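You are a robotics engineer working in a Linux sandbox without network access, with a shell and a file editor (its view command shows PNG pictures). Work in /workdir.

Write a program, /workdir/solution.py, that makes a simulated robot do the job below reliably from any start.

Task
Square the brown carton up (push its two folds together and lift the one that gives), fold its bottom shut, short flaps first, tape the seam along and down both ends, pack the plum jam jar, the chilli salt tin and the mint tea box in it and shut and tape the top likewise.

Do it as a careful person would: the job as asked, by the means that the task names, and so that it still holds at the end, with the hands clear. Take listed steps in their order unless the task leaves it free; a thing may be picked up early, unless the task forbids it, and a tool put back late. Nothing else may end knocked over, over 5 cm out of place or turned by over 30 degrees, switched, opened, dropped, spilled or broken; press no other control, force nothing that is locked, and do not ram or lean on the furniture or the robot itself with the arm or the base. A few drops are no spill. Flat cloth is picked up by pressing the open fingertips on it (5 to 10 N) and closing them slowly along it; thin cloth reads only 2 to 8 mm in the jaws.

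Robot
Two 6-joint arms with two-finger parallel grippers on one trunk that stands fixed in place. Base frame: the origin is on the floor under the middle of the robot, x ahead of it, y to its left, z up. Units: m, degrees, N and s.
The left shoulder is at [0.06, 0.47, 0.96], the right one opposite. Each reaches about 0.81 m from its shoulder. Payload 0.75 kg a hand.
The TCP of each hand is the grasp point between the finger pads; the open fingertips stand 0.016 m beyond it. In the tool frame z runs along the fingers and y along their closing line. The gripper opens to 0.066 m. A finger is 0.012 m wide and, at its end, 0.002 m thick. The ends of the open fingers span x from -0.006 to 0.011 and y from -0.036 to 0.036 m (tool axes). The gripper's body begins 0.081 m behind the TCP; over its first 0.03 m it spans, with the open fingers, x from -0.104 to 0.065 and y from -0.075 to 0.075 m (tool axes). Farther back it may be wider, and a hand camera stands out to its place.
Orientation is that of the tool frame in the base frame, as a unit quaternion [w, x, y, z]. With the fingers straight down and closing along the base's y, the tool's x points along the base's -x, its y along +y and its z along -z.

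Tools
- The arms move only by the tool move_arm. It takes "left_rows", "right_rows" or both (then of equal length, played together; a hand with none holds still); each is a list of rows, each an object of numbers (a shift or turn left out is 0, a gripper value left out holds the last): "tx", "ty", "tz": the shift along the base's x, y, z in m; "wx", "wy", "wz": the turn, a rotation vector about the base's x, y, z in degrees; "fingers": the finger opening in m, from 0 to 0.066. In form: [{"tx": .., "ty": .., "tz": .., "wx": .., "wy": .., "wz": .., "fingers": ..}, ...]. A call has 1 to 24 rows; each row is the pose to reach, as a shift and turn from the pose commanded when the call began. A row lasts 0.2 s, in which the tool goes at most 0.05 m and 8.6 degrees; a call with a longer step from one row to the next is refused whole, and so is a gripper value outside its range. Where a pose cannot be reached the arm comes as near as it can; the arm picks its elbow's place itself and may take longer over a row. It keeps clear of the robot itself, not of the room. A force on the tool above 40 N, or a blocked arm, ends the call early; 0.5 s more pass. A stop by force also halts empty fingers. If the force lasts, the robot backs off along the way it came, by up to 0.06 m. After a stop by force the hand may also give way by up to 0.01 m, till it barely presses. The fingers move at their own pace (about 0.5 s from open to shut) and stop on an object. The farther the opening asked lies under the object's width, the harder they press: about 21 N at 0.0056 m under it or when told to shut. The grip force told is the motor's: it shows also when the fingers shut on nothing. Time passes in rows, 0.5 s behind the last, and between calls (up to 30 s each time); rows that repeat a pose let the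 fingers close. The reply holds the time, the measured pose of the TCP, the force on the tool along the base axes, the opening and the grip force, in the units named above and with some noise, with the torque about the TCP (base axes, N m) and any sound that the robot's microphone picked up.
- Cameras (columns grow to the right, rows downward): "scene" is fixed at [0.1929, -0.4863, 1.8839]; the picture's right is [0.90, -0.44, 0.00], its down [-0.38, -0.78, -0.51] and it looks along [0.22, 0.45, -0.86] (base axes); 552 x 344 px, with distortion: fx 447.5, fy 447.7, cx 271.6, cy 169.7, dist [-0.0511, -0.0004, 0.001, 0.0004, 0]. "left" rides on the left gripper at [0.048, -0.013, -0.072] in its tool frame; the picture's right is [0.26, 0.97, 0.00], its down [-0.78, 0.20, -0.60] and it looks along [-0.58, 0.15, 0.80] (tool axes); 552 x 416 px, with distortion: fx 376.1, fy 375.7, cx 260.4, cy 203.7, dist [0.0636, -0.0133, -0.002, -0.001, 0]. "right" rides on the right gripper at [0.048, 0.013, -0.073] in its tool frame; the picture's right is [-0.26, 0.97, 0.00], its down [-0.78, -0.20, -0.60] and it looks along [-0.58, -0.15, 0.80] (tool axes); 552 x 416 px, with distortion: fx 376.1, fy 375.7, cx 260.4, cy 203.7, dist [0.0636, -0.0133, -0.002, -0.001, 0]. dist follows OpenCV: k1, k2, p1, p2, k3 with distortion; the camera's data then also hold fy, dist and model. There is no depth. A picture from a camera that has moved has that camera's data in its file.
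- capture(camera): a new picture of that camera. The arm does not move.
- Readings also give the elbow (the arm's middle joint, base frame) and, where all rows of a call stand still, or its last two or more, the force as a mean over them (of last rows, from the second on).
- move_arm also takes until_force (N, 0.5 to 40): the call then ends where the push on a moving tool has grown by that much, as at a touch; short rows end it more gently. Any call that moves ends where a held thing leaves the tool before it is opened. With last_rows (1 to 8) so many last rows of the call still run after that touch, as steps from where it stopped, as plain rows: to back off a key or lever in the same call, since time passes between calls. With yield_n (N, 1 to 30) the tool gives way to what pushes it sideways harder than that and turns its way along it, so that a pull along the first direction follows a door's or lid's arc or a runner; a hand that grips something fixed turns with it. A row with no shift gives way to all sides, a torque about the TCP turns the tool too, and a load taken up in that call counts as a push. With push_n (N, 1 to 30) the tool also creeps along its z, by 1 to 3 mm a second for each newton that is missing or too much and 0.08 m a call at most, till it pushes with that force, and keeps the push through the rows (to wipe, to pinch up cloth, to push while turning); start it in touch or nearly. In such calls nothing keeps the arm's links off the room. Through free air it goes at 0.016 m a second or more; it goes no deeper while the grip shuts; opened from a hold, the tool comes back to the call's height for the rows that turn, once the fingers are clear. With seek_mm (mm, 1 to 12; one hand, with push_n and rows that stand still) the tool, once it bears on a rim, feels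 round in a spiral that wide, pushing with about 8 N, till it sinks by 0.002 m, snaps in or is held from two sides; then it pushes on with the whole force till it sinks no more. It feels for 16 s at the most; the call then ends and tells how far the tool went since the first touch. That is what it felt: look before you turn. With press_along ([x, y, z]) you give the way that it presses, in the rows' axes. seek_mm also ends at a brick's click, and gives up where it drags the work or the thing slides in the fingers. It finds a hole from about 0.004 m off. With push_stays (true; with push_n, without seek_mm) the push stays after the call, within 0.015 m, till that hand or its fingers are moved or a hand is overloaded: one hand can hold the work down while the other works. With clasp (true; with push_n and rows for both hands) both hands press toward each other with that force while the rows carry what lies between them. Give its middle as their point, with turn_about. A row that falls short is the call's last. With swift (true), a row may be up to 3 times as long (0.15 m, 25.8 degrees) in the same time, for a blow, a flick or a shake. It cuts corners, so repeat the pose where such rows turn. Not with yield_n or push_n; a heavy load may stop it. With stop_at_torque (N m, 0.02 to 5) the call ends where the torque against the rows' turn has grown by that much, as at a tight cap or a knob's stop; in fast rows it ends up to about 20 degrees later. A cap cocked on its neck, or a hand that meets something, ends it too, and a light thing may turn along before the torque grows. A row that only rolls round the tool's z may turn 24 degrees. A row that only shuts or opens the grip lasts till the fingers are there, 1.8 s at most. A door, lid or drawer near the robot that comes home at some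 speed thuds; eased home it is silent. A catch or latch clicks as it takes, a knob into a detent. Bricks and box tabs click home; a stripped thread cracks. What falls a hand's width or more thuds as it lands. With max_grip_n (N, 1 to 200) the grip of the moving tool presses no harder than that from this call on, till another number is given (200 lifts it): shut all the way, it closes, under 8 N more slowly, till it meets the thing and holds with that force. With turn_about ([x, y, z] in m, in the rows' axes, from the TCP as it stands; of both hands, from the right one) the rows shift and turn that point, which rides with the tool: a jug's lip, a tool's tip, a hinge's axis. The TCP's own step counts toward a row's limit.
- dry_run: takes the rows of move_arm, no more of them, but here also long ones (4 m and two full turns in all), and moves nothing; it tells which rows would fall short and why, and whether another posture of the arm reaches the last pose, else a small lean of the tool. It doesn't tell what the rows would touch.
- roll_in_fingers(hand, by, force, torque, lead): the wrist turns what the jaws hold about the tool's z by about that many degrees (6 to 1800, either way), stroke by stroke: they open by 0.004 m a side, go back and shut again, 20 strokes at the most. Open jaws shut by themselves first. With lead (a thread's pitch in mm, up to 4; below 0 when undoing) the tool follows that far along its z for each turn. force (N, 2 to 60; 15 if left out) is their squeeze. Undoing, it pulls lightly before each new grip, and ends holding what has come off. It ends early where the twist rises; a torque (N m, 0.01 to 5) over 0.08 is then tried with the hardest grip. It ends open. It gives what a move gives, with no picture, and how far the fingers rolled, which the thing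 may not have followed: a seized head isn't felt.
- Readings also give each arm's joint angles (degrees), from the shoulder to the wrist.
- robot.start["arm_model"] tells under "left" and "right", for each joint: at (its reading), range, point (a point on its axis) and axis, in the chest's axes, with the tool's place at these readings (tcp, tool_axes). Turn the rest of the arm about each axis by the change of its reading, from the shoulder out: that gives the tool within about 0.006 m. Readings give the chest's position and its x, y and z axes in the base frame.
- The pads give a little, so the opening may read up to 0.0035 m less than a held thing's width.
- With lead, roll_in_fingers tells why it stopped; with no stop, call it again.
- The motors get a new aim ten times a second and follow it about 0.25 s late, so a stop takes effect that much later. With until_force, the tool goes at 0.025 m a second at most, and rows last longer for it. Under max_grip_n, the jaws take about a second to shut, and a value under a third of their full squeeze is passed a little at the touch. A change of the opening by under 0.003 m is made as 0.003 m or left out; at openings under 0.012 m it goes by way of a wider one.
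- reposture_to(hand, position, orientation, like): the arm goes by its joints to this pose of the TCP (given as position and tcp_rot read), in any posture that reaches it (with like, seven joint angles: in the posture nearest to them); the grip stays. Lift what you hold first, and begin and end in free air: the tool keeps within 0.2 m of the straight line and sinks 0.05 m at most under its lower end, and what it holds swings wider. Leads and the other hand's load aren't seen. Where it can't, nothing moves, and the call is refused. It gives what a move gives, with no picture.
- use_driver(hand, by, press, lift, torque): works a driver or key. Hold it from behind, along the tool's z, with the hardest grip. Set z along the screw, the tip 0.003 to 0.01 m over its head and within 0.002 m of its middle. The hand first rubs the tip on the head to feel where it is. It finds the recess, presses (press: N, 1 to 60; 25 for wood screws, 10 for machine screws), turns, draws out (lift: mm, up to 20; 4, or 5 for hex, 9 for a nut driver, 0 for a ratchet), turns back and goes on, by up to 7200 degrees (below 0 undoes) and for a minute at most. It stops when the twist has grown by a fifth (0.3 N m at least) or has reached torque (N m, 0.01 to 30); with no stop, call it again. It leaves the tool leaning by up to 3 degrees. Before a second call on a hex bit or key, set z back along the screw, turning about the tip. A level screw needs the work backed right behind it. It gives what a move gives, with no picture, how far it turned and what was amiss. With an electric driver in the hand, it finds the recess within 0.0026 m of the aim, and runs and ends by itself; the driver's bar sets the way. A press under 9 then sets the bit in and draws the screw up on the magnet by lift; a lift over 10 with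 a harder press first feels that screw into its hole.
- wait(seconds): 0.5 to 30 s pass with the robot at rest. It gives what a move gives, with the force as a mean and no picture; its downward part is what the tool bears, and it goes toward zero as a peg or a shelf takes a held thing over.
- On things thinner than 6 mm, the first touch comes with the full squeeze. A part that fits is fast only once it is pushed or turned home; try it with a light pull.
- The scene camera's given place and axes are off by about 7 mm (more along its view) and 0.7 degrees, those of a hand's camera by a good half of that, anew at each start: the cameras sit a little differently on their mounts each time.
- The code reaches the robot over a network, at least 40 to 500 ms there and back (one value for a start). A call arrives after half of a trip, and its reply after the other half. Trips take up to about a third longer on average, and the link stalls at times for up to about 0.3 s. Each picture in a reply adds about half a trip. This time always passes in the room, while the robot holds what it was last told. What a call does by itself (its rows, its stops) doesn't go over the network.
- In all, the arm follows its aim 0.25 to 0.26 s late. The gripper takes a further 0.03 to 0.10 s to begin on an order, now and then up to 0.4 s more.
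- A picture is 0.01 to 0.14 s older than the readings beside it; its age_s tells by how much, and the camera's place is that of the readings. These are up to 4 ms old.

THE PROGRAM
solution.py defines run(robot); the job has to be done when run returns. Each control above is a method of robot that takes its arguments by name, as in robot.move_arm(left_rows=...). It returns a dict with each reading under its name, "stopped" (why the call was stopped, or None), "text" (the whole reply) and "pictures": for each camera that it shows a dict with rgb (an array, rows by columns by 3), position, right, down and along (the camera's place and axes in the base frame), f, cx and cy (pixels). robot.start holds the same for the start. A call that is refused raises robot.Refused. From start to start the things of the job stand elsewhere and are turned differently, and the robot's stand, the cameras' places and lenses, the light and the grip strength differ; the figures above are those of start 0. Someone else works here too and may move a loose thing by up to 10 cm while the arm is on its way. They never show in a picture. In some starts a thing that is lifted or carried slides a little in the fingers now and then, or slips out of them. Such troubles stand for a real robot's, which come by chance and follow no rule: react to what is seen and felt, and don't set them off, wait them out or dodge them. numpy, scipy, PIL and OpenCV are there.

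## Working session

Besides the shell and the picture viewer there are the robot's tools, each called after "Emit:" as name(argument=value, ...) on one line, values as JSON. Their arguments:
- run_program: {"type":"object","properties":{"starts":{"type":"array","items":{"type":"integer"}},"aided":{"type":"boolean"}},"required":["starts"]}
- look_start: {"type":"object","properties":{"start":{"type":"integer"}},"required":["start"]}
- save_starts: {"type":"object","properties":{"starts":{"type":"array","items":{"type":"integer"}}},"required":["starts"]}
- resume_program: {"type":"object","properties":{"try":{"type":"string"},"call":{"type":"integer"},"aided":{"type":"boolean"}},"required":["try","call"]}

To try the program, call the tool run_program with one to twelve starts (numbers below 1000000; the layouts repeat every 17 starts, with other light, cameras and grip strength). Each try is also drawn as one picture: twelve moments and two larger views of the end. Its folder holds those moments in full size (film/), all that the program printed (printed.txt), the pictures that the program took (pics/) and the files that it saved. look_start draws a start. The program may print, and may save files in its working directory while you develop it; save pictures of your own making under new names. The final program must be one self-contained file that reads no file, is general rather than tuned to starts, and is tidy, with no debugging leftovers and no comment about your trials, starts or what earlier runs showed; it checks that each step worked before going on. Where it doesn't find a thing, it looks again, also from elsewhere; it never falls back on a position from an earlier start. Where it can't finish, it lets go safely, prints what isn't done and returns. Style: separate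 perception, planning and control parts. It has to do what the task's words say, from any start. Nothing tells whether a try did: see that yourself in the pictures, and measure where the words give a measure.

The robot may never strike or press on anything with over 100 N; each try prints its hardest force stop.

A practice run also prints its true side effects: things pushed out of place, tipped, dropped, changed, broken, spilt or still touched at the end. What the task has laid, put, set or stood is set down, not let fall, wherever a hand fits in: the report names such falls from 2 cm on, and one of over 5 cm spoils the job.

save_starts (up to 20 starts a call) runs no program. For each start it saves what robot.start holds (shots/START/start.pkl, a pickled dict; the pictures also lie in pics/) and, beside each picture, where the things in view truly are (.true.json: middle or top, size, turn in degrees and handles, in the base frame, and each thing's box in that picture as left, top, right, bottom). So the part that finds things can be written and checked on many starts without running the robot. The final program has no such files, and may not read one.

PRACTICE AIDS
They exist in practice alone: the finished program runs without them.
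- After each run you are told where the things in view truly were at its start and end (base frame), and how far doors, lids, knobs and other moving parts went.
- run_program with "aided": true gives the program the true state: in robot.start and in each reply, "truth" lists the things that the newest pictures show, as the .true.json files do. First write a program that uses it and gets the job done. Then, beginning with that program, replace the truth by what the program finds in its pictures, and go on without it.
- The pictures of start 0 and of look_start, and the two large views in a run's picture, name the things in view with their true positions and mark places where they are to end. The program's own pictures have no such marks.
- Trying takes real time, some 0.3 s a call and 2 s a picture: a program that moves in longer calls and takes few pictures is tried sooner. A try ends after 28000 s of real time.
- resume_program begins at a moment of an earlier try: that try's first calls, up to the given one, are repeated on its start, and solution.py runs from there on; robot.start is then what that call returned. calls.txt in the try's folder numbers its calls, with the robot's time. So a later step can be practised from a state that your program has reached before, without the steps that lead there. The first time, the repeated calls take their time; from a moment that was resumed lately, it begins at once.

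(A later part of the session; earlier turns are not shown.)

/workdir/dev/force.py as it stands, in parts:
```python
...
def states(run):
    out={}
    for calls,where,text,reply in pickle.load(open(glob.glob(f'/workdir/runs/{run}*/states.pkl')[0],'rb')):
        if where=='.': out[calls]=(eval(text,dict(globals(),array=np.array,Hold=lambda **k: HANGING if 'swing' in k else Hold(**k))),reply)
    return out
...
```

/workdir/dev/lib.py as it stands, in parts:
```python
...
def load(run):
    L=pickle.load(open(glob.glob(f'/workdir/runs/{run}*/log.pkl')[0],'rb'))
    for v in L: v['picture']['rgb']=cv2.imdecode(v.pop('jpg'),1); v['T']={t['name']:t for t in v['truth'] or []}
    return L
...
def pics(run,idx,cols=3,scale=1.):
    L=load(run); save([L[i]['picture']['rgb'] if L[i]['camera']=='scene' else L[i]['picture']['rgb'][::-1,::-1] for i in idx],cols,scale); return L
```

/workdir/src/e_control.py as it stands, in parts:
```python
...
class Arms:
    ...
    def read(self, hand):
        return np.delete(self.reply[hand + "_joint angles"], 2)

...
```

Emit:
run_program(starts=[4,7,9,15], aided=true)

```text
start 4: the program ran to its end; ended at 273 s after 166 calls; force stops 0; side effects: none; picture: runs/076_start4/film.png
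truly, at the start (base frame, m): brown carton middle [0.393, 0.054, 0.742], turned -87.0 degrees; plum jam jar middle [0.55, -0.265, 0.775], turned 103.0 degrees; brown carton inside top [0.351, 0.051, 0.818], turned -87.0 degrees; chilli salt tin middle [0.463, -0.285, 0.77], turned 103.0 degrees; mint tea box middle [0.375, -0.305, 0.777], turned 103.0 degrees; pantry tray middle [0.463, -0.285, 0.746], turned 103.0 degrees; brown carton left bottom flap middle [0.309, 0.079, 0.748], turned to 0.0 degrees (shut 90.0, open 0.0); brown carton front bottom flap middle [0.306, 0.049, 0.742], turned to 0.0 degrees (shut 90.0, open 0.0); brown carton left wall middle [0.391, 0.084, 0.748], turned to 2.0 degrees (shut 90.0, open 0.0); tea towel middle [0.534, -0.551, 0.752], its own corners [[0.391, -0.412, 0.741], [0.41, -0.655, 0.741], [0.662, -0.678, 0.741], [0.659, -0.445, 0.741]], 48% lying open; brown carton right wall middle [0.403, -0.126, 0.744], turned to 2.0 degrees (shut 90.0, open 0.0); brown carton back bottom flap middle [0.315, -0.101, 0.751], turned to 0.0 degrees (shut 90.0, open 0.0); brown carton right top flap middle [0.485, -0.121, 0.744], turned to -0.0 degrees (shut 90.0, open 0.0); brown carton left top flap middle [0.473, 0.089, 0.748], turned to 0.0 degrees (shut 90.0, open 0.0); brown carton back wall middle [0.401, -0.096, 0.751], turned to 178.0 degrees (shut 90.0, open 0.0); brown carton front top flap middle [0.479, 0.059, 0.742], turned to 0.0 degrees (shut 90.0, open 0.0)
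truly, at the end (base frame, m): brown carton middle [0.306, 0.205, 0.864], turned -163.0 degrees; plum jam jar middle [0.55, -0.265, 0.775], turned 103.0 degrees; brown carton inside top [0.329, 0.132, 0.906], turned -163.0 degrees; chilli salt tin middle [0.463, -0.285, 0.77], turned 103.0 degrees; mint tea box middle [0.375, -0.305, 0.777], turned 103.0 degrees; brown carton back wall middle [0.354, 0.059, 0.864], turned to 88.9 degrees (shut 90.0, open 0.0); brown carton back bottom flap middle [0.352, 0.066, 0.95], turned to 10.8 degrees (shut 90.0, open 0.0); brown carton front bottom flap middle [0.314, 0.178, 0.937], turned to 48.4 degrees (shut 90.0, open 0.0); brown carton back top flap middle [0.354, 0.059, 0.778], turned to 0.2 degrees (shut 90.0, open 0.0); brown carton right bottom flap middle [0.264, 0.113, 0.907], turned to 92.2 degrees (shut 90.0, open 0.0); brown carton left bottom flap middle [0.396, 0.151, 0.909], turned to 89.1 degrees (shut 90.0, open 0.0); brown carton right wall middle [0.228, 0.1, 0.864], turned to 91.1 degrees (shut 90.0, open 0.0); brown carton right top flap middle [0.228, 0.101, 0.781], turned to -0.0 degrees (shut 90.0, open 0.0); brown carton front top flap middle [0.307, 0.202, 0.778], turned to 4.8 degrees (shut 90.0, open 0.0); pantry tray middle [0.463, -0.285, 0.746], turned 103.0 degrees; red tape gun middle [0.411, 0.448, 0.769], turned 8.0 degrees
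truly, parts that move: brown carton left bottom flap turns from 90 (shut) to 0 (open) degrees: 0 at the start, -0.2 to 149.4 on the way, 89.1 at the end; brown carton front bottom flap turns from 90 (shut) to 0 (open) degrees: 0 at the start, 0 to 90.3 on the way, 48.4 at the end; brown carton left wall turns from 90 (shut) to 0 (open) degrees: 2 at the start, 2 to 134.9 on the way, 91.1 at the end; brown carton right wall turns from 90 (shut) to 0 (open) degrees: 2 at the start, 2 to 92.4 on the way, 91.1 at the end; brown carton back bottom flap turns from 90 (shut) to 0 (open) degrees: 0 at the start, 0 to 17.1 on the way, 10.8 at the end; brown carton right top flap turns from 90 (shut) to 0 (open) degrees: -0 at the start, -0 to -0 on the way, -0 at the end; brown carton left top flap turns from 90 (shut) to 0 (open) degrees: 0 at the start, 0 to 0 on the way, -0 at the end; brown carton back wall turns from 90 (shut) to 0 (open) degrees: 178 at the start, 45.1 to 178 on the way, 88.9 at the end
EXC run/CODE/close_bottom/close/shut_bottom/lay_bar/press_bar/require Trouble('the long flaps do not go down')

start 7: the program ran to its end; ended at 294 s after 161 calls; force stops 0; side effects: none; picture: runs/076_start7/film.png
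truly, at the start (base frame, m): plum jam jar middle [0.253, -0.251, 0.775], turned -114.0 degrees; brown carton inside top [0.348, 0.046, 0.818], turned -9.0 degrees; chilli salt tin middle [0.335, -0.288, 0.77], turned -114.0 degrees; mint tea box middle [0.418, -0.324, 0.777], turned -114.0 degrees; brown carton left wall middle [0.325, 0.092, 0.748], turned to 2.0 degrees (shut 90.0, open 0.0); brown carton left top flap middle [0.338, 0.173, 0.748], turned to 0.0 degrees (shut 90.0, open 0.0); brown carton left bottom flap middle [0.312, 0.01, 0.748], turned to 0.0 degrees (shut 90.0, open 0.0); brown carton front top flap middle [0.368, 0.172, 0.742], turned to 0.0 degrees (shut 90.0, open 0.0); brown carton front bottom flap middle [0.342, 0.002, 0.742], turned to 0.0 degrees (shut 90.0, open 0.0); brown carton back wall middle [0.503, 0.064, 0.751], turned to 178.0 degrees (shut 90.0, open 0.0); pantry tray middle [0.335, -0.288, 0.746], turned -114.0 degrees; brown carton back top flap middle [0.516, 0.149, 0.751], turned to 0.0 degrees (shut 90.0, open 0.0); brown carton back bottom flap middle [0.49, -0.021, 0.751], turned to 0.0 degrees (shut 90.0, open 0.0); brown carton right bottom flap middle [0.52, -0.022, 0.744], turned to -0.0 degrees (shut 90.0, open 0.0); red tape gun middle [0.331, 0.375, 0.769], turned 23.0 degrees; tea towel middle [0.434, -0.551, 0.752], its own corners [[0.291, -0.412, 0.741], [0.31, -0.655, 0.741], [0.562, -0.678, 0.741], [0.559, -0.445, 0.741]], 48% lying open
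truly, at the end (base frame, m): brown carton middle [0.298, 0.197, 0.864], turned -160.0 degrees; plum jam jar middle [0.253, -0.251, 0.775], turned -114.0 degrees; brown carton inside top [0.325, 0.125, 0.906], turned -160.0 degrees; chilli salt tin middle [0.335, -0.288, 0.77], turned -114.0 degrees; mint tea box middle [0.418, -0.324, 0.777], turned -114.0 degrees; brown carton back wall middle [0.357, 0.055, 0.864], turned to 88.1 degrees (shut 90.0, open 0.0); brown carton back bottom flap middle [0.354, 0.061, 0.95], turned to 9.3 degrees (shut 90.0, open 0.0); brown carton front bottom flap middle [0.308, 0.17, 0.937], turned to 48.8 degrees (shut 90.0, open 0.0); brown carton back top flap middle [0.357, 0.055, 0.778], turned to 0.2 degrees (shut 90.0, open 0.0); brown carton right bottom flap middle [0.263, 0.103, 0.906], turned to 93.1 degrees (shut 90.0, open 0.0); brown carton left bottom flap middle [0.392, 0.149, 0.908], turned to 90.7 degrees (shut 90.0, open 0.0); brown carton right wall middle [0.227, 0.089, 0.864], turned to 91.9 degrees (shut 90.0, open 0.0); brown carton right top flap middle [0.227, 0.089, 0.781], turned to -0.9 degrees (shut 90.0, open 0.0); pantry tray middle [0.335, -0.288, 0.746], turned -114.0 degrees; red tape gun middle [0.331, 0.375, 0.769], turned 23.0 degrees; leaflet middle [0.761, 0.019, 0.873], turned -80.0 degrees
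truly, parts that move: brown carton left wall turns from 90 (shut) to 0 (open) degrees: 2 at the start, 2 to 135 on the way, 91.9 at the end; brown carton left top flap turns from 90 (shut) to 0 (open) degrees: 0 at the start, 0 to 0.4 on the way, 0.3 at the end; brown carton left bottom flap turns from 90 (shut) to 0 (open) degrees: 0 at the start, -0.3 to 152 on the way, 90.7 at the end; brown carton front top flap turns from 90 (shut) to 0 (open) degrees: 0 at the start, 0 to 10.1 on the way, 5 at the end; brown carton front bottom flap turns from 90 (shut) to 0 (open) degrees: 0 at the start, 0 to 90.3 on the way, 48.8 at the end; brown carton back wall turns from 90 (shut) to 0 (open) degrees: 178 at the start, 45 to 178 on the way, 88.1 at the end; brown carton back top flap turns from 90 (shut) to 0 (open) degrees: 0 at the start, -1.9 to 3 on the way, 0.2 at the end; brown carton back bottom flap turns from 90 (shut) to 0 (open) degrees: 0 at the start, 0 to 20.8 on the way, 9.3 at the end
EXC run/CODE/close_bottom/close/shut_bottom/lay_bar/press_bar/require Trouble('the long flaps do not go down')

start 9: the program ran to its end; ended at 880 s after 455 calls; force stops 0; side effects: none; picture: runs/076_start9/film.png
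truly, at the start (base frame, m): brown carton middle [0.415, 0.07, 0.742], turned -90.0 degrees; plum jam jar middle [0.583, -0.303, 0.775], turned 97.0 degrees; brown carton inside top [0.372, 0.07, 0.818], turned -90.0 degrees; chilli salt tin middle [0.494, -0.313, 0.77], turned 97.0 degrees; mint tea box middle [0.404, -0.324, 0.777], turned 97.0 degrees; brown carton left bottom flap middle [0.332, 0.1, 0.748], turned to 0.0 degrees (shut 90.0, open 0.0); brown carton front bottom flap middle [0.328, 0.07, 0.742], turned to 0.0 degrees (shut 90.0, open 0.0); brown carton left wall middle [0.415, 0.1, 0.748], turned to 2.0 degrees (shut 90.0, open 0.0); pantry tray middle [0.494, -0.313, 0.746], turned 97.0 degrees; brown carton right wall middle [0.414, -0.11, 0.744], turned to 2.0 degrees (shut 90.0, open 0.0); brown carton left top flap middle [0.497, 0.1, 0.748], turned to 0.0 degrees (shut 90.0, open 0.0); brown carton front top flap middle [0.501, 0.07, 0.742], turned to 0.0 degrees (shut 90.0, open 0.0); brown carton back wall middle [0.414, -0.08, 0.751], turned to 178.0 degrees (shut 90.0, open 0.0); brown carton back bottom flap middle [0.328, -0.08, 0.751], turned to 0.0 degrees (shut 90.0, open 0.0); brown carton back top flap middle [0.501, -0.08, 0.751], turned to 0.0 degrees (shut 90.0, open 0.0); red tape gun middle [0.456, 0.35, 0.769], turned 0.0 degrees
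truly, at the end (base frame, m): brown carton middle [0.451, -0.022, 0.79], turned -130.0 degrees; tea towel middle [0.534, -0.551, 0.752], its own corners [[0.391, -0.412, 0.741], [0.41, -0.655, 0.741], [0.662, -0.678, 0.741], [0.659, -0.445, 0.741]], 48% lying open
truly, parts that move: brown carton left bottom flap turns from 90 (shut) to 0 (open) degrees: 0 at the start, -0.7 to 154.5 on the way, 89.7 at the end; brown carton front bottom flap turns from 90 (shut) to 0 (open) degrees: 0 at the start, 0 to 90.8 on the way, 90 at the end; brown carton left wall turns from 90 (shut) to 0 (open) degrees: 2 at the start, 2 to 135 on the way, 89 at the end; brown carton right wall turns from 90 (shut) to 0 (open) degrees: 2 at the start, 2 to 92.5 on the way, 89 at the end; brown carton left top flap turns from 90 (shut) to 0 (open) degrees: 0 at the start, -52.4 to 110.4 on the way, 90 at the end; brown carton front top flap turns from 90 (shut) to 0 (open) degrees: 0 at the start, -52.6 to 90.1 on the way, 90 at the end; brown carton back wall turns from 90 (shut) to 0 (open) degrees: 178 at the start, 45 to 178 on the way, 91 at the end; brown carton back bottom flap turns from 90 (shut) to 0 (open) degrees: 0 at the start, 0 to 90.6 on the way, 90.2 at the end

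start 15: the program ran to its end; ended at 279 s after 181 calls; force stops 0; side effects: none; picture: runs/076_start15/film.png
truly, at the start (base frame, m): plum jam jar middle [0.612, -0.292, 0.775], turned 90.0 degrees; brown carton inside top [0.329, 0.074, 0.818], turned -11.0 degrees; chilli salt tin middle [0.522, -0.292, 0.77], turned 90.0 degrees; mint tea box middle [0.432, -0.292, 0.777], turned 90.0 degrees; brown carton left wall middle [0.308, 0.121, 0.748], turned to 2.0 degrees (shut 90.0, open 0.0); brown carton left bottom flap middle [0.292, 0.04, 0.748], turned to 0.0 degrees (shut 90.0, open 0.0); brown carton front bottom flap middle [0.321, 0.031, 0.742], turned to 0.0 degrees (shut 90.0, open 0.0); brown carton left top flap middle [0.323, 0.202, 0.748], turned to 0.0 degrees (shut 90.0, open 0.0); brown carton front top flap middle [0.353, 0.201, 0.742], turned to 0.0 degrees (shut 90.0, open 0.0); brown carton back wall middle [0.485, 0.088, 0.751], turned to 178.0 degrees (shut 90.0, open 0.0); brown carton back bottom flap middle [0.469, 0.004, 0.751], turned to 0.0 degrees (shut 90.0, open 0.0); brown carton back top flap middle [0.5, 0.173, 0.751], turned to 0.0 degrees (shut 90.0, open 0.0); red tape gun middle [0.369, 0.291, 0.769], turned -2.0 degrees; brown carton right bottom flap middle [0.499, 0.002, 0.744], turned to -0.0 degrees (shut 90.0, open 0.0); pantry tray middle [0.522, -0.292, 0.746], turned 90.0 degrees; leaflet middle [0.721, 0.009, 0.873], turned -96.0 degrees
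truly, at the end (base frame, m): brown carton middle [0.297, 0.198, 0.864], turned -159.0 degrees; plum jam jar middle [0.612, -0.292, 0.775], turned 90.0 degrees; brown carton inside top [0.324, 0.126, 0.906], turned -159.0 degrees; chilli salt tin middle [0.522, -0.292, 0.77], turned 90.0 degrees; mint tea box middle [0.432, -0.292, 0.777], turned 90.0 degrees; brown carton back wall middle [0.355, 0.056, 0.864], turned to 88.6 degrees (shut 90.0, open 0.0); brown carton back bottom flap middle [0.353, 0.062, 0.95], turned to 9.3 degrees (shut 90.0, open 0.0); brown carton front bottom flap middle [0.307, 0.171, 0.937], turned to 48.5 degrees (shut 90.0, open 0.0); brown carton back top flap middle [0.355, 0.056, 0.778], turned to 0.2 degrees (shut 90.0, open 0.0); brown carton right bottom flap middle [0.262, 0.103, 0.907], turned to 91.7 degrees (shut 90.0, open 0.0); brown carton left bottom flap middle [0.391, 0.151, 0.907], turned to 92.4 degrees (shut 90.0, open 0.0); brown carton right wall middle [0.226, 0.089, 0.864], turned to 91.4 degrees (shut 90.0, open 0.0); brown carton right top flap middle [0.226, 0.089, 0.781], turned to 0.0 degrees (shut 90.0, open 0.0); brown carton front top flap middle [0.298, 0.195, 0.778], turned to 4.3 degrees (shut 90.0, open 0.0); leaflet middle [0.721, 0.009, 0.873], turned -96.0 degrees; pantry tray middle [0.522, -0.292, 0.746], turned 90.0 degrees
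truly, parts that move: brown carton left wall turns from 90 (shut) to 0 (open) degrees: 2 at the start, 2 to 135 on the way, 90.1 at the end; brown carton left bottom flap turns from 90 (shut) to 0 (open) degrees: 0 at the start, -0.7 to 155 on the way, 92.4 at the end; brown carton front bottom flap turns from 90 (shut) to 0 (open) degrees: 0 at the start, 0 to 90.4 on the way, 48.5 at the end; brown carton left top flap turns from 90 (shut) to 0 (open) degrees: 0 at the start, 0 to 0.4 on the way, 0.3 at the end; brown carton front top flap turns from 90 (shut) to 0 (open) degrees: 0 at the start, -0.6 to 8.6 on the way, 4.3 at the end; brown carton back wall turns from 90 (shut) to 0 (open) degrees: 178 at the start, 45 to 178 on the way, 88.6 at the end; brown carton back bottom flap turns from 90 (shut) to 0 (open) degrees: 0 at the start, 0 to 19 on the way, 9.3 at the end; brown carton back top flap turns from 90 (shut) to 0 (open) degrees: 0 at the start, -1.7 to 2.9 on the way, 0.2 at the end
EXC run/CODE/close_bottom/close/shut_bottom/lay_bar/press_bar/require Trouble('the long flaps do not go down')
```

```bash
cd /workdir; for n in 4 15 9; do sed -n '/close\/shut_bottom pic/,/take_gun pic/p' runs/076_start$n/dev.txt | grep -v "^>" | cut -c1-190 | tail -n +9 | head -19; echo; done
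```

```text
  = carton pics 61.. shares [0.74] cpu 0.8 found [376 43 864] -47.5 bot 1 [96 94 -1 0] true [374 41 864] -47.5 bot 2 [89 93 0 0] 
   153 shut_bottom follow n2 L lack[1 2 1] F[-0 1 1] w0 R lack[-2 0 -2] F[0 -0 1] w0   
   154 shut_bottom settle n1 L lack[-1 -1 -2] F[2 -3 0] w0 R lack[-2 1 1] F[5 3 -0] w0   
   155 shut_bottom settle n1 L lack[-0 -0 3] F[-2 1 -1] w0 R lack[1 0 1] F[6 4 0] w0   
   156 shut_bottom settle n1 L lack[1 1 -1] F[0 -1 -2] w0   
   157 shut_bottom follow n4 L lack[1 -0 2] F[-5 6 -0] w0 R lack[-1 1 0] F[7 0 0] w0  | [376 41 866] -47.8 bot 3 [89 92 10 7] 
   158 shut_bottom follow n2 L lack[3 -0 3] F[-7 7 2] w0 R lack[-2 3 -0] F[-2 -7 1] w0  | [380 37 864] -47.3 bot 3 [89 92 21 11] 
   159 shut_bottom follow n2 L lack[3 -1 3] F[-6 6 2] w0 R lack[-5 5 -1] F[-1 -9 0] w0  | [378 38 864] -47.3 bot 3 [89 92 38 12] 
   160 shut_bottom follow n2 L lack[4 -2 5] F[-7 7 4] w0 R lack[-13 12 4] F[1 -8 1] w0  | [376 41 864] -47.5 bot 3 [89 92 59 16] 
   161 shut_bottom follow n6 L lack[13 4 -1] F[-10 6 19] w0 R lack[-24 20 11] F[10 -7 4] w0  | [364 58 863] -50.3 bot 3 [90 92 90 17] 
   162 lay_bar move n6 R lack[2 3 10] F[-4 -1 1] w0  | [323 122 864] -64.2 bot -1 [91 92 73 13] 
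   163 lay_bar move n3 R lack[9 4 27] F[-2 -2 1] w0  | [326 138 864] -72.6 bot -2 [92 92 62 13] 
   164 lay_bar shift n4 L lack[0 -1 -1] F[-0 -0 -3] w0  | [330 132 864] -72.8 bot -2 [89 92 48 11] 
   165 lay_bar shift n3 L lack[-2 -0 -1] F[2 -2 -0] w0  | [330 132 864] -72.8 bot -1 [89 92 48 11] 
   166 press_bar move n2 R lack[9 6 36] F[-2 -1 0] w0   
TROUBLE press_bar the long flaps do not go down
Trouble('the long flaps do not go down')

  = carton pics 67.. shares [0.74] cpu 0.8 found [377 40 864] -44.7 bot -0 [96 92 -1 0] true [378 36 864] -44.8 bot -0 [92 92 0 0] 
   168 shut_bottom follow n2 L lack[0 1 1] F[-1 -1 2] w0 R lack[-3 1 -2] F[1 -0 0] w0  | [378 36 864] -45.0 bot -0 [92 92 0 0] 
   169 shut_bottom settle n1 L lack[2 0 -1] F[3 -4 0] w0 R lack[1 -0 3] F[-2 -2 0] w0   
   170 shut_bottom settle n1 L lack[-1 -1 3] F[-3 1 -0] w0 R lack[-0 -1 1] F[6 4 0] w0   
   171 shut_bottom settle n1 L lack[-1 -2 -1] F[0 1 -2] w0   
   172 shut_bottom follow n4 L lack[2 -1 1] F[-6 6 0] w0 R lack[-1 1 -1] F[6 -0 -0] w0  | [377 38 866] -45.0 bot -0 [92 92 10 7] 
   173 shut_bottom follow n2 L lack[4 -1 3] F[-5 8 2] w0 R lack[-4 2 -4] F[0 -6 0] w0  | [381 34 864] -45.0 bot 0 [92 92 20 11] 
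   174 shut_bottom follow n2 L lack[3 1 3] F[-7 7 1] w0 R lack[-5 4 -3] F[1 -8 1] w0  | [381 35 864] -45.0 bot 0 [92 92 39 14] 
   175 shut_bottom follow n2 L lack[5 -1 5] F[-7 7 4] w0 R lack[-13 11 0] F[0 -8 2] w0  | [377 38 864] -45.0 bot 0 [92 92 59 16] 
   176 shut_bottom follow n6 L lack[12 5 -0] F[-10 5 18] w0 R lack[-24 19 9] F[8 -6 5] w0  | [365 53 864] -50.0 bot 1 [92 92 90 19] 
   177 lay_bar move n6 R lack[8 -2 8] F[-3 -0 0] w0  | [318 124 864] -62.0 bot -0 [94 92 63 13] 
   178 lay_bar move n3 R lack[7 2 24] F[-0 1 1] w0  | [320 135 864] -68.0 bot -2 [94 92 63 9] 
   179 lay_bar shift n4 L lack[-1 -2 0] F[0 1 -3] w0  | [326 127 864] -69.0 bot -1 [92 92 48 9] 
   180 lay_bar shift n3 L lack[-1 -1 -3] F[2 -3 2] w0   
   181 press_bar move n2 R lack[8 5 34] F[-2 -2 1] w0   
TROUBLE press_bar the long flaps do not go down
Trouble('the long flaps do not go down')

  = carton pics 57.. shares [0.8] cpu 0.7 found [377 43 864] -46.0 bot 1 [98 95 -0 -0] true [381 42 864] -45.9 bot 2 [93 93 0 0] 
   135 shut_bottom follow n2 L lack[-0 0 2] F[1 -0 1] w0 R lack[0 -0 -2] F[-0 -0 2] w0  | [381 42 864] -46.0 bot 2 [93 93 0 0] 
   136 shut_bottom settle n1 L lack[-1 -1 -2] F[3 -2 -0] w0 R lack[1 1 4] F[-3 -1 -0] w0   
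   137 shut_bottom settle n1 L lack[1 -1 3] F[-2 3 -0] w0 R lack[-1 -1 0] F[0 0 -1] w0   
   138 shut_bottom settle n1 L lack[0 1 -3] F[0 -0 -1] w0   
   139 shut_bottom follow n4 L lack[4 1 2] F[-6 4 0] w0 R lack[-1 1 -1] F[5 0 0] w0  | [382 43 866] -46.0 bot 3 [92 93 9 6] 
   140 shut_bottom follow n2 L lack[6 1 2] F[-7 6 1] w0 R lack[-5 3 -4] F[-2 -7 -0] w0  | [388 37 864] -45.0 bot 3 [92 93 18 11] 
   141 shut_bottom follow n2 L lack[4 1 3] F[-6 6 2] w0 R lack[-7 5 -3] F[0 -7 1] w0  | [387 37 864] -45.0 bot 3 [92 93 36 14] 
   142 shut_bottom follow n2 L lack[5 -0 5] F[-6 6 3] w0 R lack[-15 12 -0] F[-0 -8 2] w0  | [383 41 864] -45.0 bot 3 [92 93 57 16] 
   143 shut_bottom follow n6 L lack[17 7 -0] F[-12 7 18] w0 R lack[-28 21 9] F[10 -7 5] w0  | [372 56 863] -45.0 bot 3 [92 93 90 21] 
   144 lay_bar move n6 R lack[-49 35 3] F[5 -18 7] w0  | [366 66 862] -46.0 bot 1 [97 94 91 37] 
   145 lay_bar move n3 R lack[5 -2 4] F[2 -0 12] w0  | [368 64 862] -46.0 bot 1 [98 95 91 90] 
   146 lay_bar shift n4 L lack[1 0 -2] F[0 0 -2] w0  | [369 64 862] -46.0 bot 1 [99 96 91 91] 
   147 lay_bar shift n3 L lack[1 3 -4] F[3 -2 0] w0  | [369 63 862] -46.0 bot 1 [99 96 91 91] 
   148 press_bar move n2 R lack[4 -1 4] F[-2 -2 17] w0   
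  = carton pics 60.. shares [0.68] cpu 0.5 found [363 66 864] -45.1 bot 2 [90 90 90 90] true [368 64 862] -45.8 bot 1 [99 96 91 91] 
```

View /workdir/runs/076_start9/film.png

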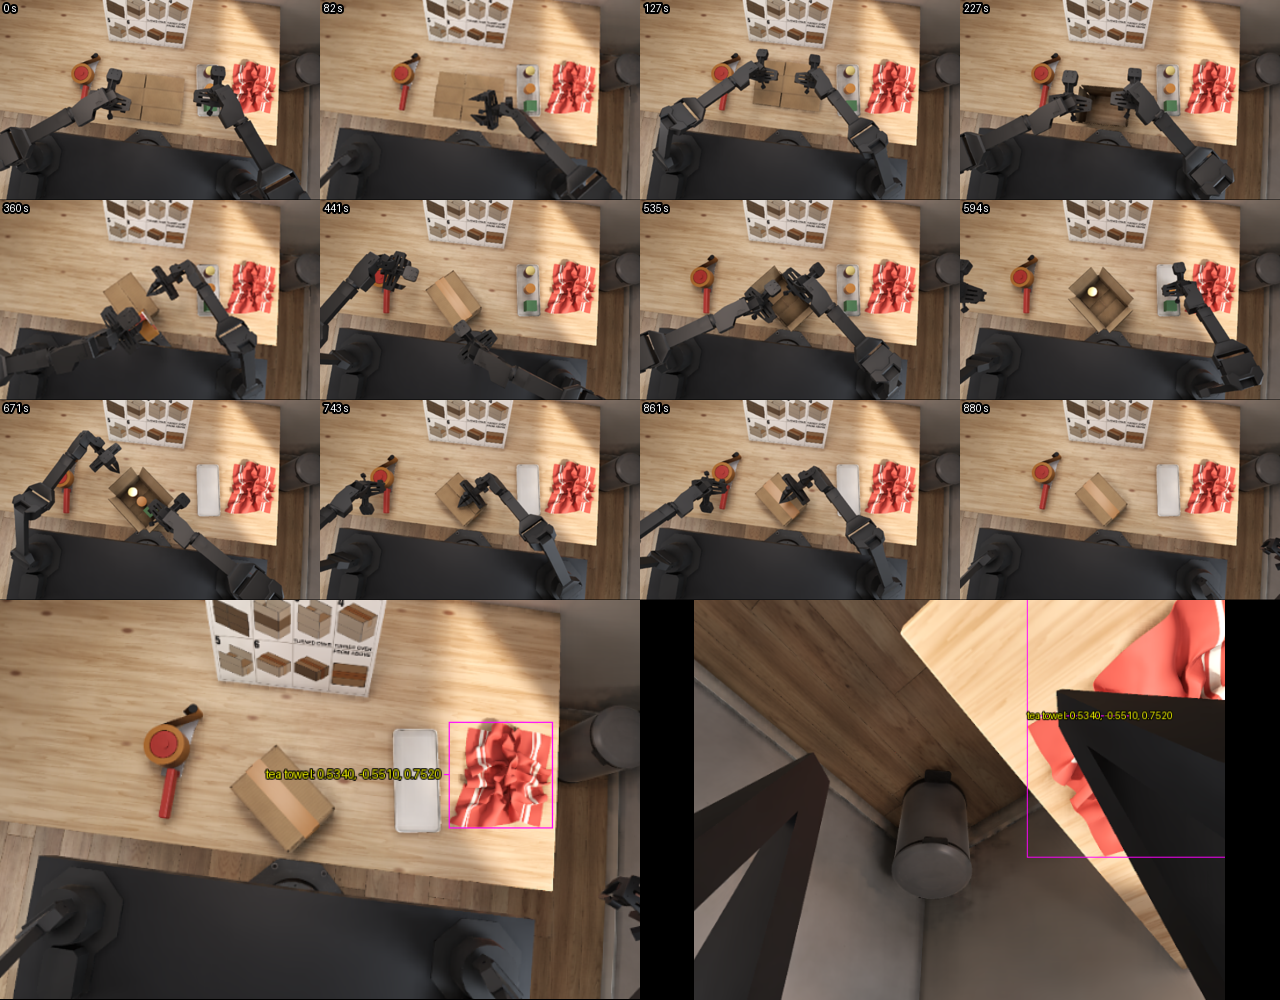

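```bash
cd /workdir; sed -n '/close_top pic/,$p' runs/076_start9/dev.txt | grep -v "^>" | cut -c1-185 | sed 's/ tilt [0-9]*//; s/  */ /g'; grep -c BAD runs/076_start*/dev.txt
```

```text
 = carton pics 108.. shares [0.8] cpu 0.6 found [375 22 790] -39.7 upr -1 [-25 -20 -21 -27] true [380 22 790] -39.7 upr -1 [-24 -23 -21 -26] 
 347 approach travel n21 L lack[-1 -1 0] F[-4 2 -1] w0 R lack[0 -1 0] F[-1 1 2] w66 
 348 approach travel n5 L lack[-1 -1 -1] F[-5 3 -1] w0 R lack[0 -1 1] F[-0 0 0] w66 
 = carton pics 111.. shares [0.77] cpu 0.7 found [376 22 790] -40.0 upr -1 [-26 -24 -22 -27] true [380 22 790] -39.7 upr -1 [-24 -23 -21 -26] 
 352 tuck_short_top follow n2 L lack[1 1 -2] F[1 -0 1] w0 R lack[1 -0 0] F[-0 0 2] w66 
 353 tuck_short_top settle n1 L lack[0 -1 2] F[-4 1 -1] w0 
 354 tuck_short_top settle n1 L lack[-1 1 -3] F[-1 0 -1] w0 
 355 tuck_short_top settle n1 L lack[-0 1 2] F[6 -2 -1] w0 
 356 tuck_short_top follow n20 L lack[2 3 -3] F[1 -0 4] w0 R lack[2 -2 -2] F[-1 -0 5] w66 | [380 22 790] -39.7 upr -1 [105 102 -21 -26] 
 357 tuck_short_top follow n5 L lack[6 4 4] F[4 -4 3] w0 R lack[5 -2 2] F[-3 -2 2] w66 | [382 24 790] -39.5 upr -1 [110 96 -21 -26] 
 358 tuck_short_top move n3 R lack[4 -1 5] F[0 2 7] w65 | [382 24 790] -39.5 upr -1 [110 105 -21 -26] 
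 359 tuck_short_top shift n3 L lack[-1 -2 3] F[-0 -1 -2] w0 | [382 24 790] -39.5 upr -1 [109 105 -21 -26] 
 360 tuck_short_top shift n3 L lack[-0 -1 3] F[0 0 -1] w0 
 361 shut_top travel n21 L lack[-2 0 0] F[3 -3 1] w0 
 362 shut_top travel n12 L lack[-2 -0 1] F[-0 -1 2] w0 
 363 shut_top move n1 L lack[-1 0 1] F[1 0 1] w0 
 364 shut_top settle n1 L lack[-2 0 -2] F[2 -3 -1] w0 
 365 shut_top settle n1 L lack[2 -0 3] F[-2 3 0] w0 
 366 shut_top settle n1 L lack[0 1 -3] F[1 -1 -2] w0 
 367 shut_top move n17 L lack[10 12 -10] F[-4 -2 10] w0 | [382 24 790] -39.5 upr -1 [109 105 57 -26] 
 368 shut_top shift n4 R lack[-1 -0 1] F[2 3 -1] w66 | [382 22 790] -40.1 upr -1 [87 88 58 -26] 
 369 shut_top move n3 R lack[-0 -1 1] F[4 4 -0] w46 | [382 22 790] -39.9 upr -1 [87 88 58 -26] 
 370 shut_top move n3 L lack[12 8 0] F[-6 1 10] w0 | [391 26 790] -40.3 upr -1 [90 90 90 -26] 
 371 shut_top travel n11 R lack[-1 1 -1] F[-4 -2 1] w0 
 372 shut_top move n2 R lack[-1 1 -1] F[0 1 0] w0 
 373 shut_top settle n1 R lack[0 0 -0] F[-3 -2 -0] w0 
 374 shut_top move n4 R lack[-7 5 3] F[7 2 -1] w0 | [391 26 790] -40.3 upr -1 [90 90 90 -4] 
 375 shut_top move n3 R lack[-2 1 -0] F[-2 -4 2] w0 | [391 26 790] -40.3 upr -1 [90 90 90 22] 
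 376 shut_top move n3 R lack[-4 3 1] F[-2 -6 4] w0 | [391 26 790] -40.3 upr -1 [90 90 90 40] 
 377 shut_top move n3 R lack[-7 3 1] F[9 4 3] w0 | [391 26 790] -40.3 upr -1 [90 90 90 66] 
 378 lay_bar move n6 R lack[7 -2 7] F[-3 -4 4] w0 | [391 26 790] -40.3 upr -1 [90 90 90 76] 
 379 lay_bar move n3 R lack[7 -5 2] F[-2 -0 14] w0 | [391 26 790] -40.3 upr -1 [90 90 90 86] 
 380 lay_bar shift n3 L lack[-1 -1 -2] F[-0 -2 -1] w0 
 381 lay_bar shift n3 L lack[1 1 -2] F[2 -2 -1] w0 
 382 press_bar move n2 R lack[7 -6 1] F[-4 -1 17] w0 
 = carton pics 114.. shares [0.6, 0.6] cpu 1.1 found [388 26 790] -39.9 upr -1 [90 90 90 90] true [391 26 790] -40.3 upr -1 [90 90 90 86] 
 385 approach travel n21 L lack[-1 -1 -1] F[2 -1 -0] w50 
 386 approach travel n2 L lack[-1 1 -1] F[3 -1 -1] w50 
 = tape gun pics 116.. shares [0.82] cpu 0.3 found [569 423 769] 8.7 true [574 425 769] 9.0 
 389 take_gun move n3 L lack[0 -1 1] F[0 1 2] w50 
 390 take_gun settle n1 L lack[-1 -0 -2] F[2 1 -1] w50 
 391 take_gun settle n1 L lack[2 2 2] F[-1 -0 1] w50 
 392 take_gun settle n1 L lack[-1 -1 -1] F[0 0 -2] w50 
 393 take_gun move n4 L lack[-0 0 1] F[1 0 1] w50 
 394 take_gun grip n1 L lack[0 0 2] F[1 -1 3] w22 
 395 take_gun shift n17 L lack[-1 -2 1] F[0 0 -6] w22 
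 396 take_gun grip n1 L lack[-0 -3 0] F[1 1 -6] w22 
 397 aim_roller travel n21 L lack[-2 -1 2] w21.8 roller [-33 210 88] TRUE [-79 219 96] lean -36 t6 0.09 push[0 0 0] 
 398 aim_roller travel n12 L lack[-1 0 3] w21.8 roller [-50 -74 47] TRUE [-52 -76 45] lean 0 t6 -0.07 push[0 0 0] 
 399 aim_roller roll n3 L lack[-0 1 2] w21.8 roller [-50 -69 22] TRUE [-53 -73 20] lean 0 t6 -0.09 push[0 0 0] 
 400 aim_roller roll n3 L lack[2 1 -1] w21.8 roller [-49 -68 13] TRUE [-53 -70 11] lean 0 t6 -0.11 push[0 0 -6] 
 401 aim_roller roll n1 L lack[3 3 -1] w21.8 roller [-50 -67 12] TRUE [-55 -68 11] lean 0 t6 -0.09 push[0 0 -6] 
 = find_roller [-4 7 0] 0.93
 = find_seam 0.4 0.0 0.60
 403 tape_near_end roll n2 L lack[-2 -1 2] w21.8 roller [-58 -67 29] TRUE [-55 -68 27] lean -0 t6 -0.05 push[0 0 0] 
 404 tape_near_end roll n7 L lack[-0 1 4] w21.8 roller [-1 -139 -44] TRUE [3 -141 -46] lean -0 t6 -0.08 push[0 0 0] 
 405 lay roll n2 L lack[0 1 4] w21.8 roller [-0 -133 -54] TRUE [-0 -133 -55] lean -0 t6 -0.03 push[0 0 0] 
 406 lay roll n3 L lack[-12 -6 4] w23.0 roller [4 -99 -53] TRUE [7 -120 -58] lean 4 t6 0.60 push[0 8 0] !rip
 407 lay roll n7 L lack[-14 -7 5] w23.2 roller [5 -96 -11] TRUE [9 -121 -17] lean 4 t6 0.58 push[0 8 0] !snap, rip, rip
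 408 tape_near_end roll n2 L lack[-13 -6 5] w22.9 roller [5 -100 -3] TRUE [9 -119 -9] lean 3 t6 -0.05 push[0 3 1] 
 409 tape_near_end roll n5 L lack[-5 -3 -0] w21.8 roller [1 -116 25] TRUE [8 -117 22] lean 0 t6 -0.04 push[0 0 0] 
 410 lay roll n3 L lack[3 4 4] w21.8 roller [-1 -102 21] TRUE [4 -104 18] lean 0 t6 -0.01 push[0 0 0] 
 411 lay roll n4 L lack[3 3 -4] w21.8 roller [2 -103 15] TRUE [5 -105 11] lean 1 t6 -0.10 push[0 0 -9] !rip
 412 lay roll n5 L lack[5 3 -3] w21.8 roller [-0 -75 15] TRUE [1 -74 11] lean 0 t6 -0.07 push[0 0 -9] !rip
 413 tape_seam shift n6 R lack[4 -3 2] w0.0 roller [-0 -74 11] TRUE [2 -75 11] lean 0 t6 -0.10 push[0 0 -9] 
 414 tape_seam move n6 R lack[0 0 -0] w0.0 roller [-0 -74 11] TRUE [2 -75 11] lean 0 t6 -0.07 push[0 0 -9] 
 = find_roller [1 1 0] 0.93
 = find_seam 1.6 -1.0 5.75
 416 tape_seam move n1 R lack[1 -1 1] w0.0 roller [-1 -74 10] TRUE [-1 -74 11] lean 0 t6 -0.07 push[0 0 -9] | [391 27 790] -40.0 upr -1 [90 90 90 90] 
 417 lay roll n1 L lack[2 -2 -0] w21.8 roller [-5 -68 12] TRUE [-4 -69 11] lean -0 t6 -0.14 push[0 0 -9] 
 418 lay roll n18 L lack[3 3 1] w21.8 roller [0 -4 11] TRUE [2 -5 11] lean 10 t6 0.06 push[0 0 -9] !rip, rip, rip
 419 lay roll n1 L lack[3 3 1] w21.8 roller [-1 -4 11] TRUE [2 -5 11] lean 10 t6 0.02 push[0 0 -9] 
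 420 lay roll n21 L lack[3 3 3] w22.0 roller [-1 72 9] TRUE [-0 66 11] lean 25 t6 0.32 push[0 0 -9] !rip, rip, rip
 421 lay roll n6 L lack[2 4 3] w22.0 roller [-0 85 8] TRUE [1 79 11] lean 30 t6 0.37 push[0 0 -9] !rip
 422 tape_seam move n4 R lack[2 -2 -0] w0.0 roller [-0 86 9] TRUE [2 78 11] lean 30 t6 0.37 push[0 0 -9] 
 423 tape_seam move n6 R lack[3 -1 2] w0.0 roller [-1 86 8] TRUE [2 78 11] lean 30 t6 0.34 push[0 0 -9] 
 424 tape_far_end roll n7 L lack[1 2 6] w22.1 roller [-2 100 5] TRUE [0 90 10] lean 37 t6 0.41 push[0 0 -10] 
 425 tape_far_end roll n6 L lack[1 -0 5] w22.1 roller [-3 114 5] TRUE [1 103 11] lean 44 t6 -0.06 push[0 0 -5] !rip
 426 tape_far_end roll n14 L lack[1 0 2] w21.8 roller [-2 127 -11] TRUE [2 126 -11] lean 57 t6 -0.22 push[0 0 -1] 
 427 tape_far_end roll n3 L lack[4 8 -1] w23.2 roller [-1 109 -4] TRUE [5 121 -19] lean 55 t6 -0.56 push[-0 -8 0] 
 428 lay roll n1 L lack[4 8 -1] w23.2 roller [-1 109 -4] TRUE [5 121 -19] lean 55 t6 -0.73 push[-0 -8 0] !rip
 429 lay roll n6 L lack[4 8 -1] w23.2 roller [-1 109 -36] TRUE [4 120 -52] lean 55 t6 -0.60 push[-0 -8 0] !rip, snap, rip
 430 tape_far_end roll n9 L lack[0 1 3] w23.2 roller [-1 106 -41] TRUE [3 120 -54] lean 43 t6 -0.45 push[-0 -4 -0] 
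 431 tape_far_end roll n5 L lack[-1 0 2] w23.2 roller [0 107 -42] TRUE [3 123 -53] lean 36 t6 -0.52 push[-0 -4 -0] !snap
 432 tape_far_end roll n4 L lack[-0 1 5] w23.2 roller [-1 149 -44] TRUE [2 166 -53] lean 29 t6 -0.20 push[0 0 0] 
 433 tape_far_end roll n6 L lack[-2 -2 4] w23.2 roller [-2 167 36] TRUE [3 184 30] lean 24 t6 -0.15 push[0 0 0] 
 434 close shift n6 R lack[4 0 1] w0.0 roller [-1 167 38] TRUE [3 184 31] lean 24 t6 -0.18 push[0 0 0] 
 435 close shift n2 R lack[2 -1 2] w0.0 roller [-1 167 38] TRUE [3 185 31] lean 24 t6 -0.18 push[0 0 0] 
 436 put_gun travel n21 L lack[-2 -1 1] F[3 -1 -5] w23 
 437 put_gun travel n5 L lack[-2 -0 1] F[4 -2 -4] w23 
 438 put_gun move n2 L lack[0 -0 1] F[0 0 -2] w23 
 439 put_gun move n8 L lack[-3 2 -3] F[0 -1 -0] w22 
 440 put_gun move n9 L lack[-1 1 -0] F[2 0 -0] w22 
 441 put_gun move n1 L lack[-1 -0 1] F[0 -0 -0] w22 
 442 put_gun grip n1 L lack[0 -0 1] F[-0 1 0] w50 
 443 put_gun shift n5 L lack[-2 -0 -0] F[0 -0 -3] w50 
 444 put_gun move n2 L lack[-0 1 0] F[1 -1 -2] w50 
 = tape gun pics 120.. shares [0.94] cpu 0.3 found [598 295 769] -0.6 true [604 298 769] 0.0 
 447 check_tape travel n21 L lack[-1 -1 1] F[-3 1 -1] w66 R lack[-1 -0 0] F[2 4 -1] w66 | [392 26 790] -40.5 upr -1 [90 90 90 90] 
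 448 check_tape travel n2 L lack[-1 -1 1] F[-3 2 1] w66 R lack[-2 -1 -0] F[2 3 -0] w66 
 = carton pics 122.. shares [0.7, 0.42] cpu 1.4 found [387 27 790] -40.9 upr -1 [90 90 90 90] true [392 26 790] -40.5 upr -1 [90 90 90 90] 
 = find_bare {'near end': 0, 'far end': 0, 'near half': 0, 'far half': 0}
 455 finish travel n19 L lack[-1 -0 -1] F[2 1 1] w66 R lack[-0 -1 -0] F[2 -1 1] w66 
runs/076_start15/dev.txt:0
runs/076_start4/dev.txt:0
runs/076_start7/dev.txt:0
runs/076_start9/dev.txt:0
```

```bash
cd /workdir; grep -n "snap" runs/076_start9/dev.txt | cut -c1-170; cat > tmp/t1.py <<'EOF'
exec(open('/workdir/dev/lib.py').read())
pics('076_start9',[72,73,126,127],2,1.1)
EOF
python tmp/t1.py; python - <<'EOF'
import pickle
S=pickle.load(open('/workdir/runs/076_start9/states.pkl','rb'))
print([x[3]['text'] for x in S if x[0]==429][0][-500:])
EOF
```

```text
180:   200 tape_far_end roll n5 L lack[0 3 2] w23.9 roller [1 104 -42] TRUE [3 123 -56] lean 35 tilt 94 t6 -0.38 push[-0 -4 -0]  !snap
376:   407 lay roll n7 L lack[-14 -7 5] w23.2 roller [5 -96 -11] TRUE [9 -121 -17] lean 4 tilt 90 t6 0.58 push[0 8 0]  !snap, rip, rip
406:   429 lay roll n6 L lack[4 8 -1] w23.2 roller [-1 109 -36] TRUE [4 120 -52] lean 55 tilt 90 t6 -0.60 push[-0 -8 0]  !rip, snap, rip
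408:   431 tape_far_end roll n5 L lack[-1 0 2] w23.2 roller [0 107 -42] TRUE [3 123 -53] lean 36 tilt 91 t6 -0.52 push[-0 -4 -0]  !snap
n: [0.3751, 0.0127, 0.855]
right_tcp_rot: [-0.478, 0.342, 0.777, 0.227]
right_contact_force: [-0.5, 0.2, 17.9]
right_ft_torque: [0.18, 0.16, 0.03]
right_gripper_width: 0.0
right_grip_force: 14.4
right_joint angles: [38.7, 57.0, 0.0, 58.7, 65.4, 80.7, 64.2]
right_elbow: [0.2818, -0.2919, 1.073]
left joints allow a turn about the tool's z of: [130.0, -210.0]
chest position: [-0.0002, 0.0002, 0.9599]
chest axes: [[1.0, 0.0, 0.0001], [0.0, 1.0, -0.0001], [-0.0001, 0.0001, 1.0]]
heard: rip, snap, rip
```

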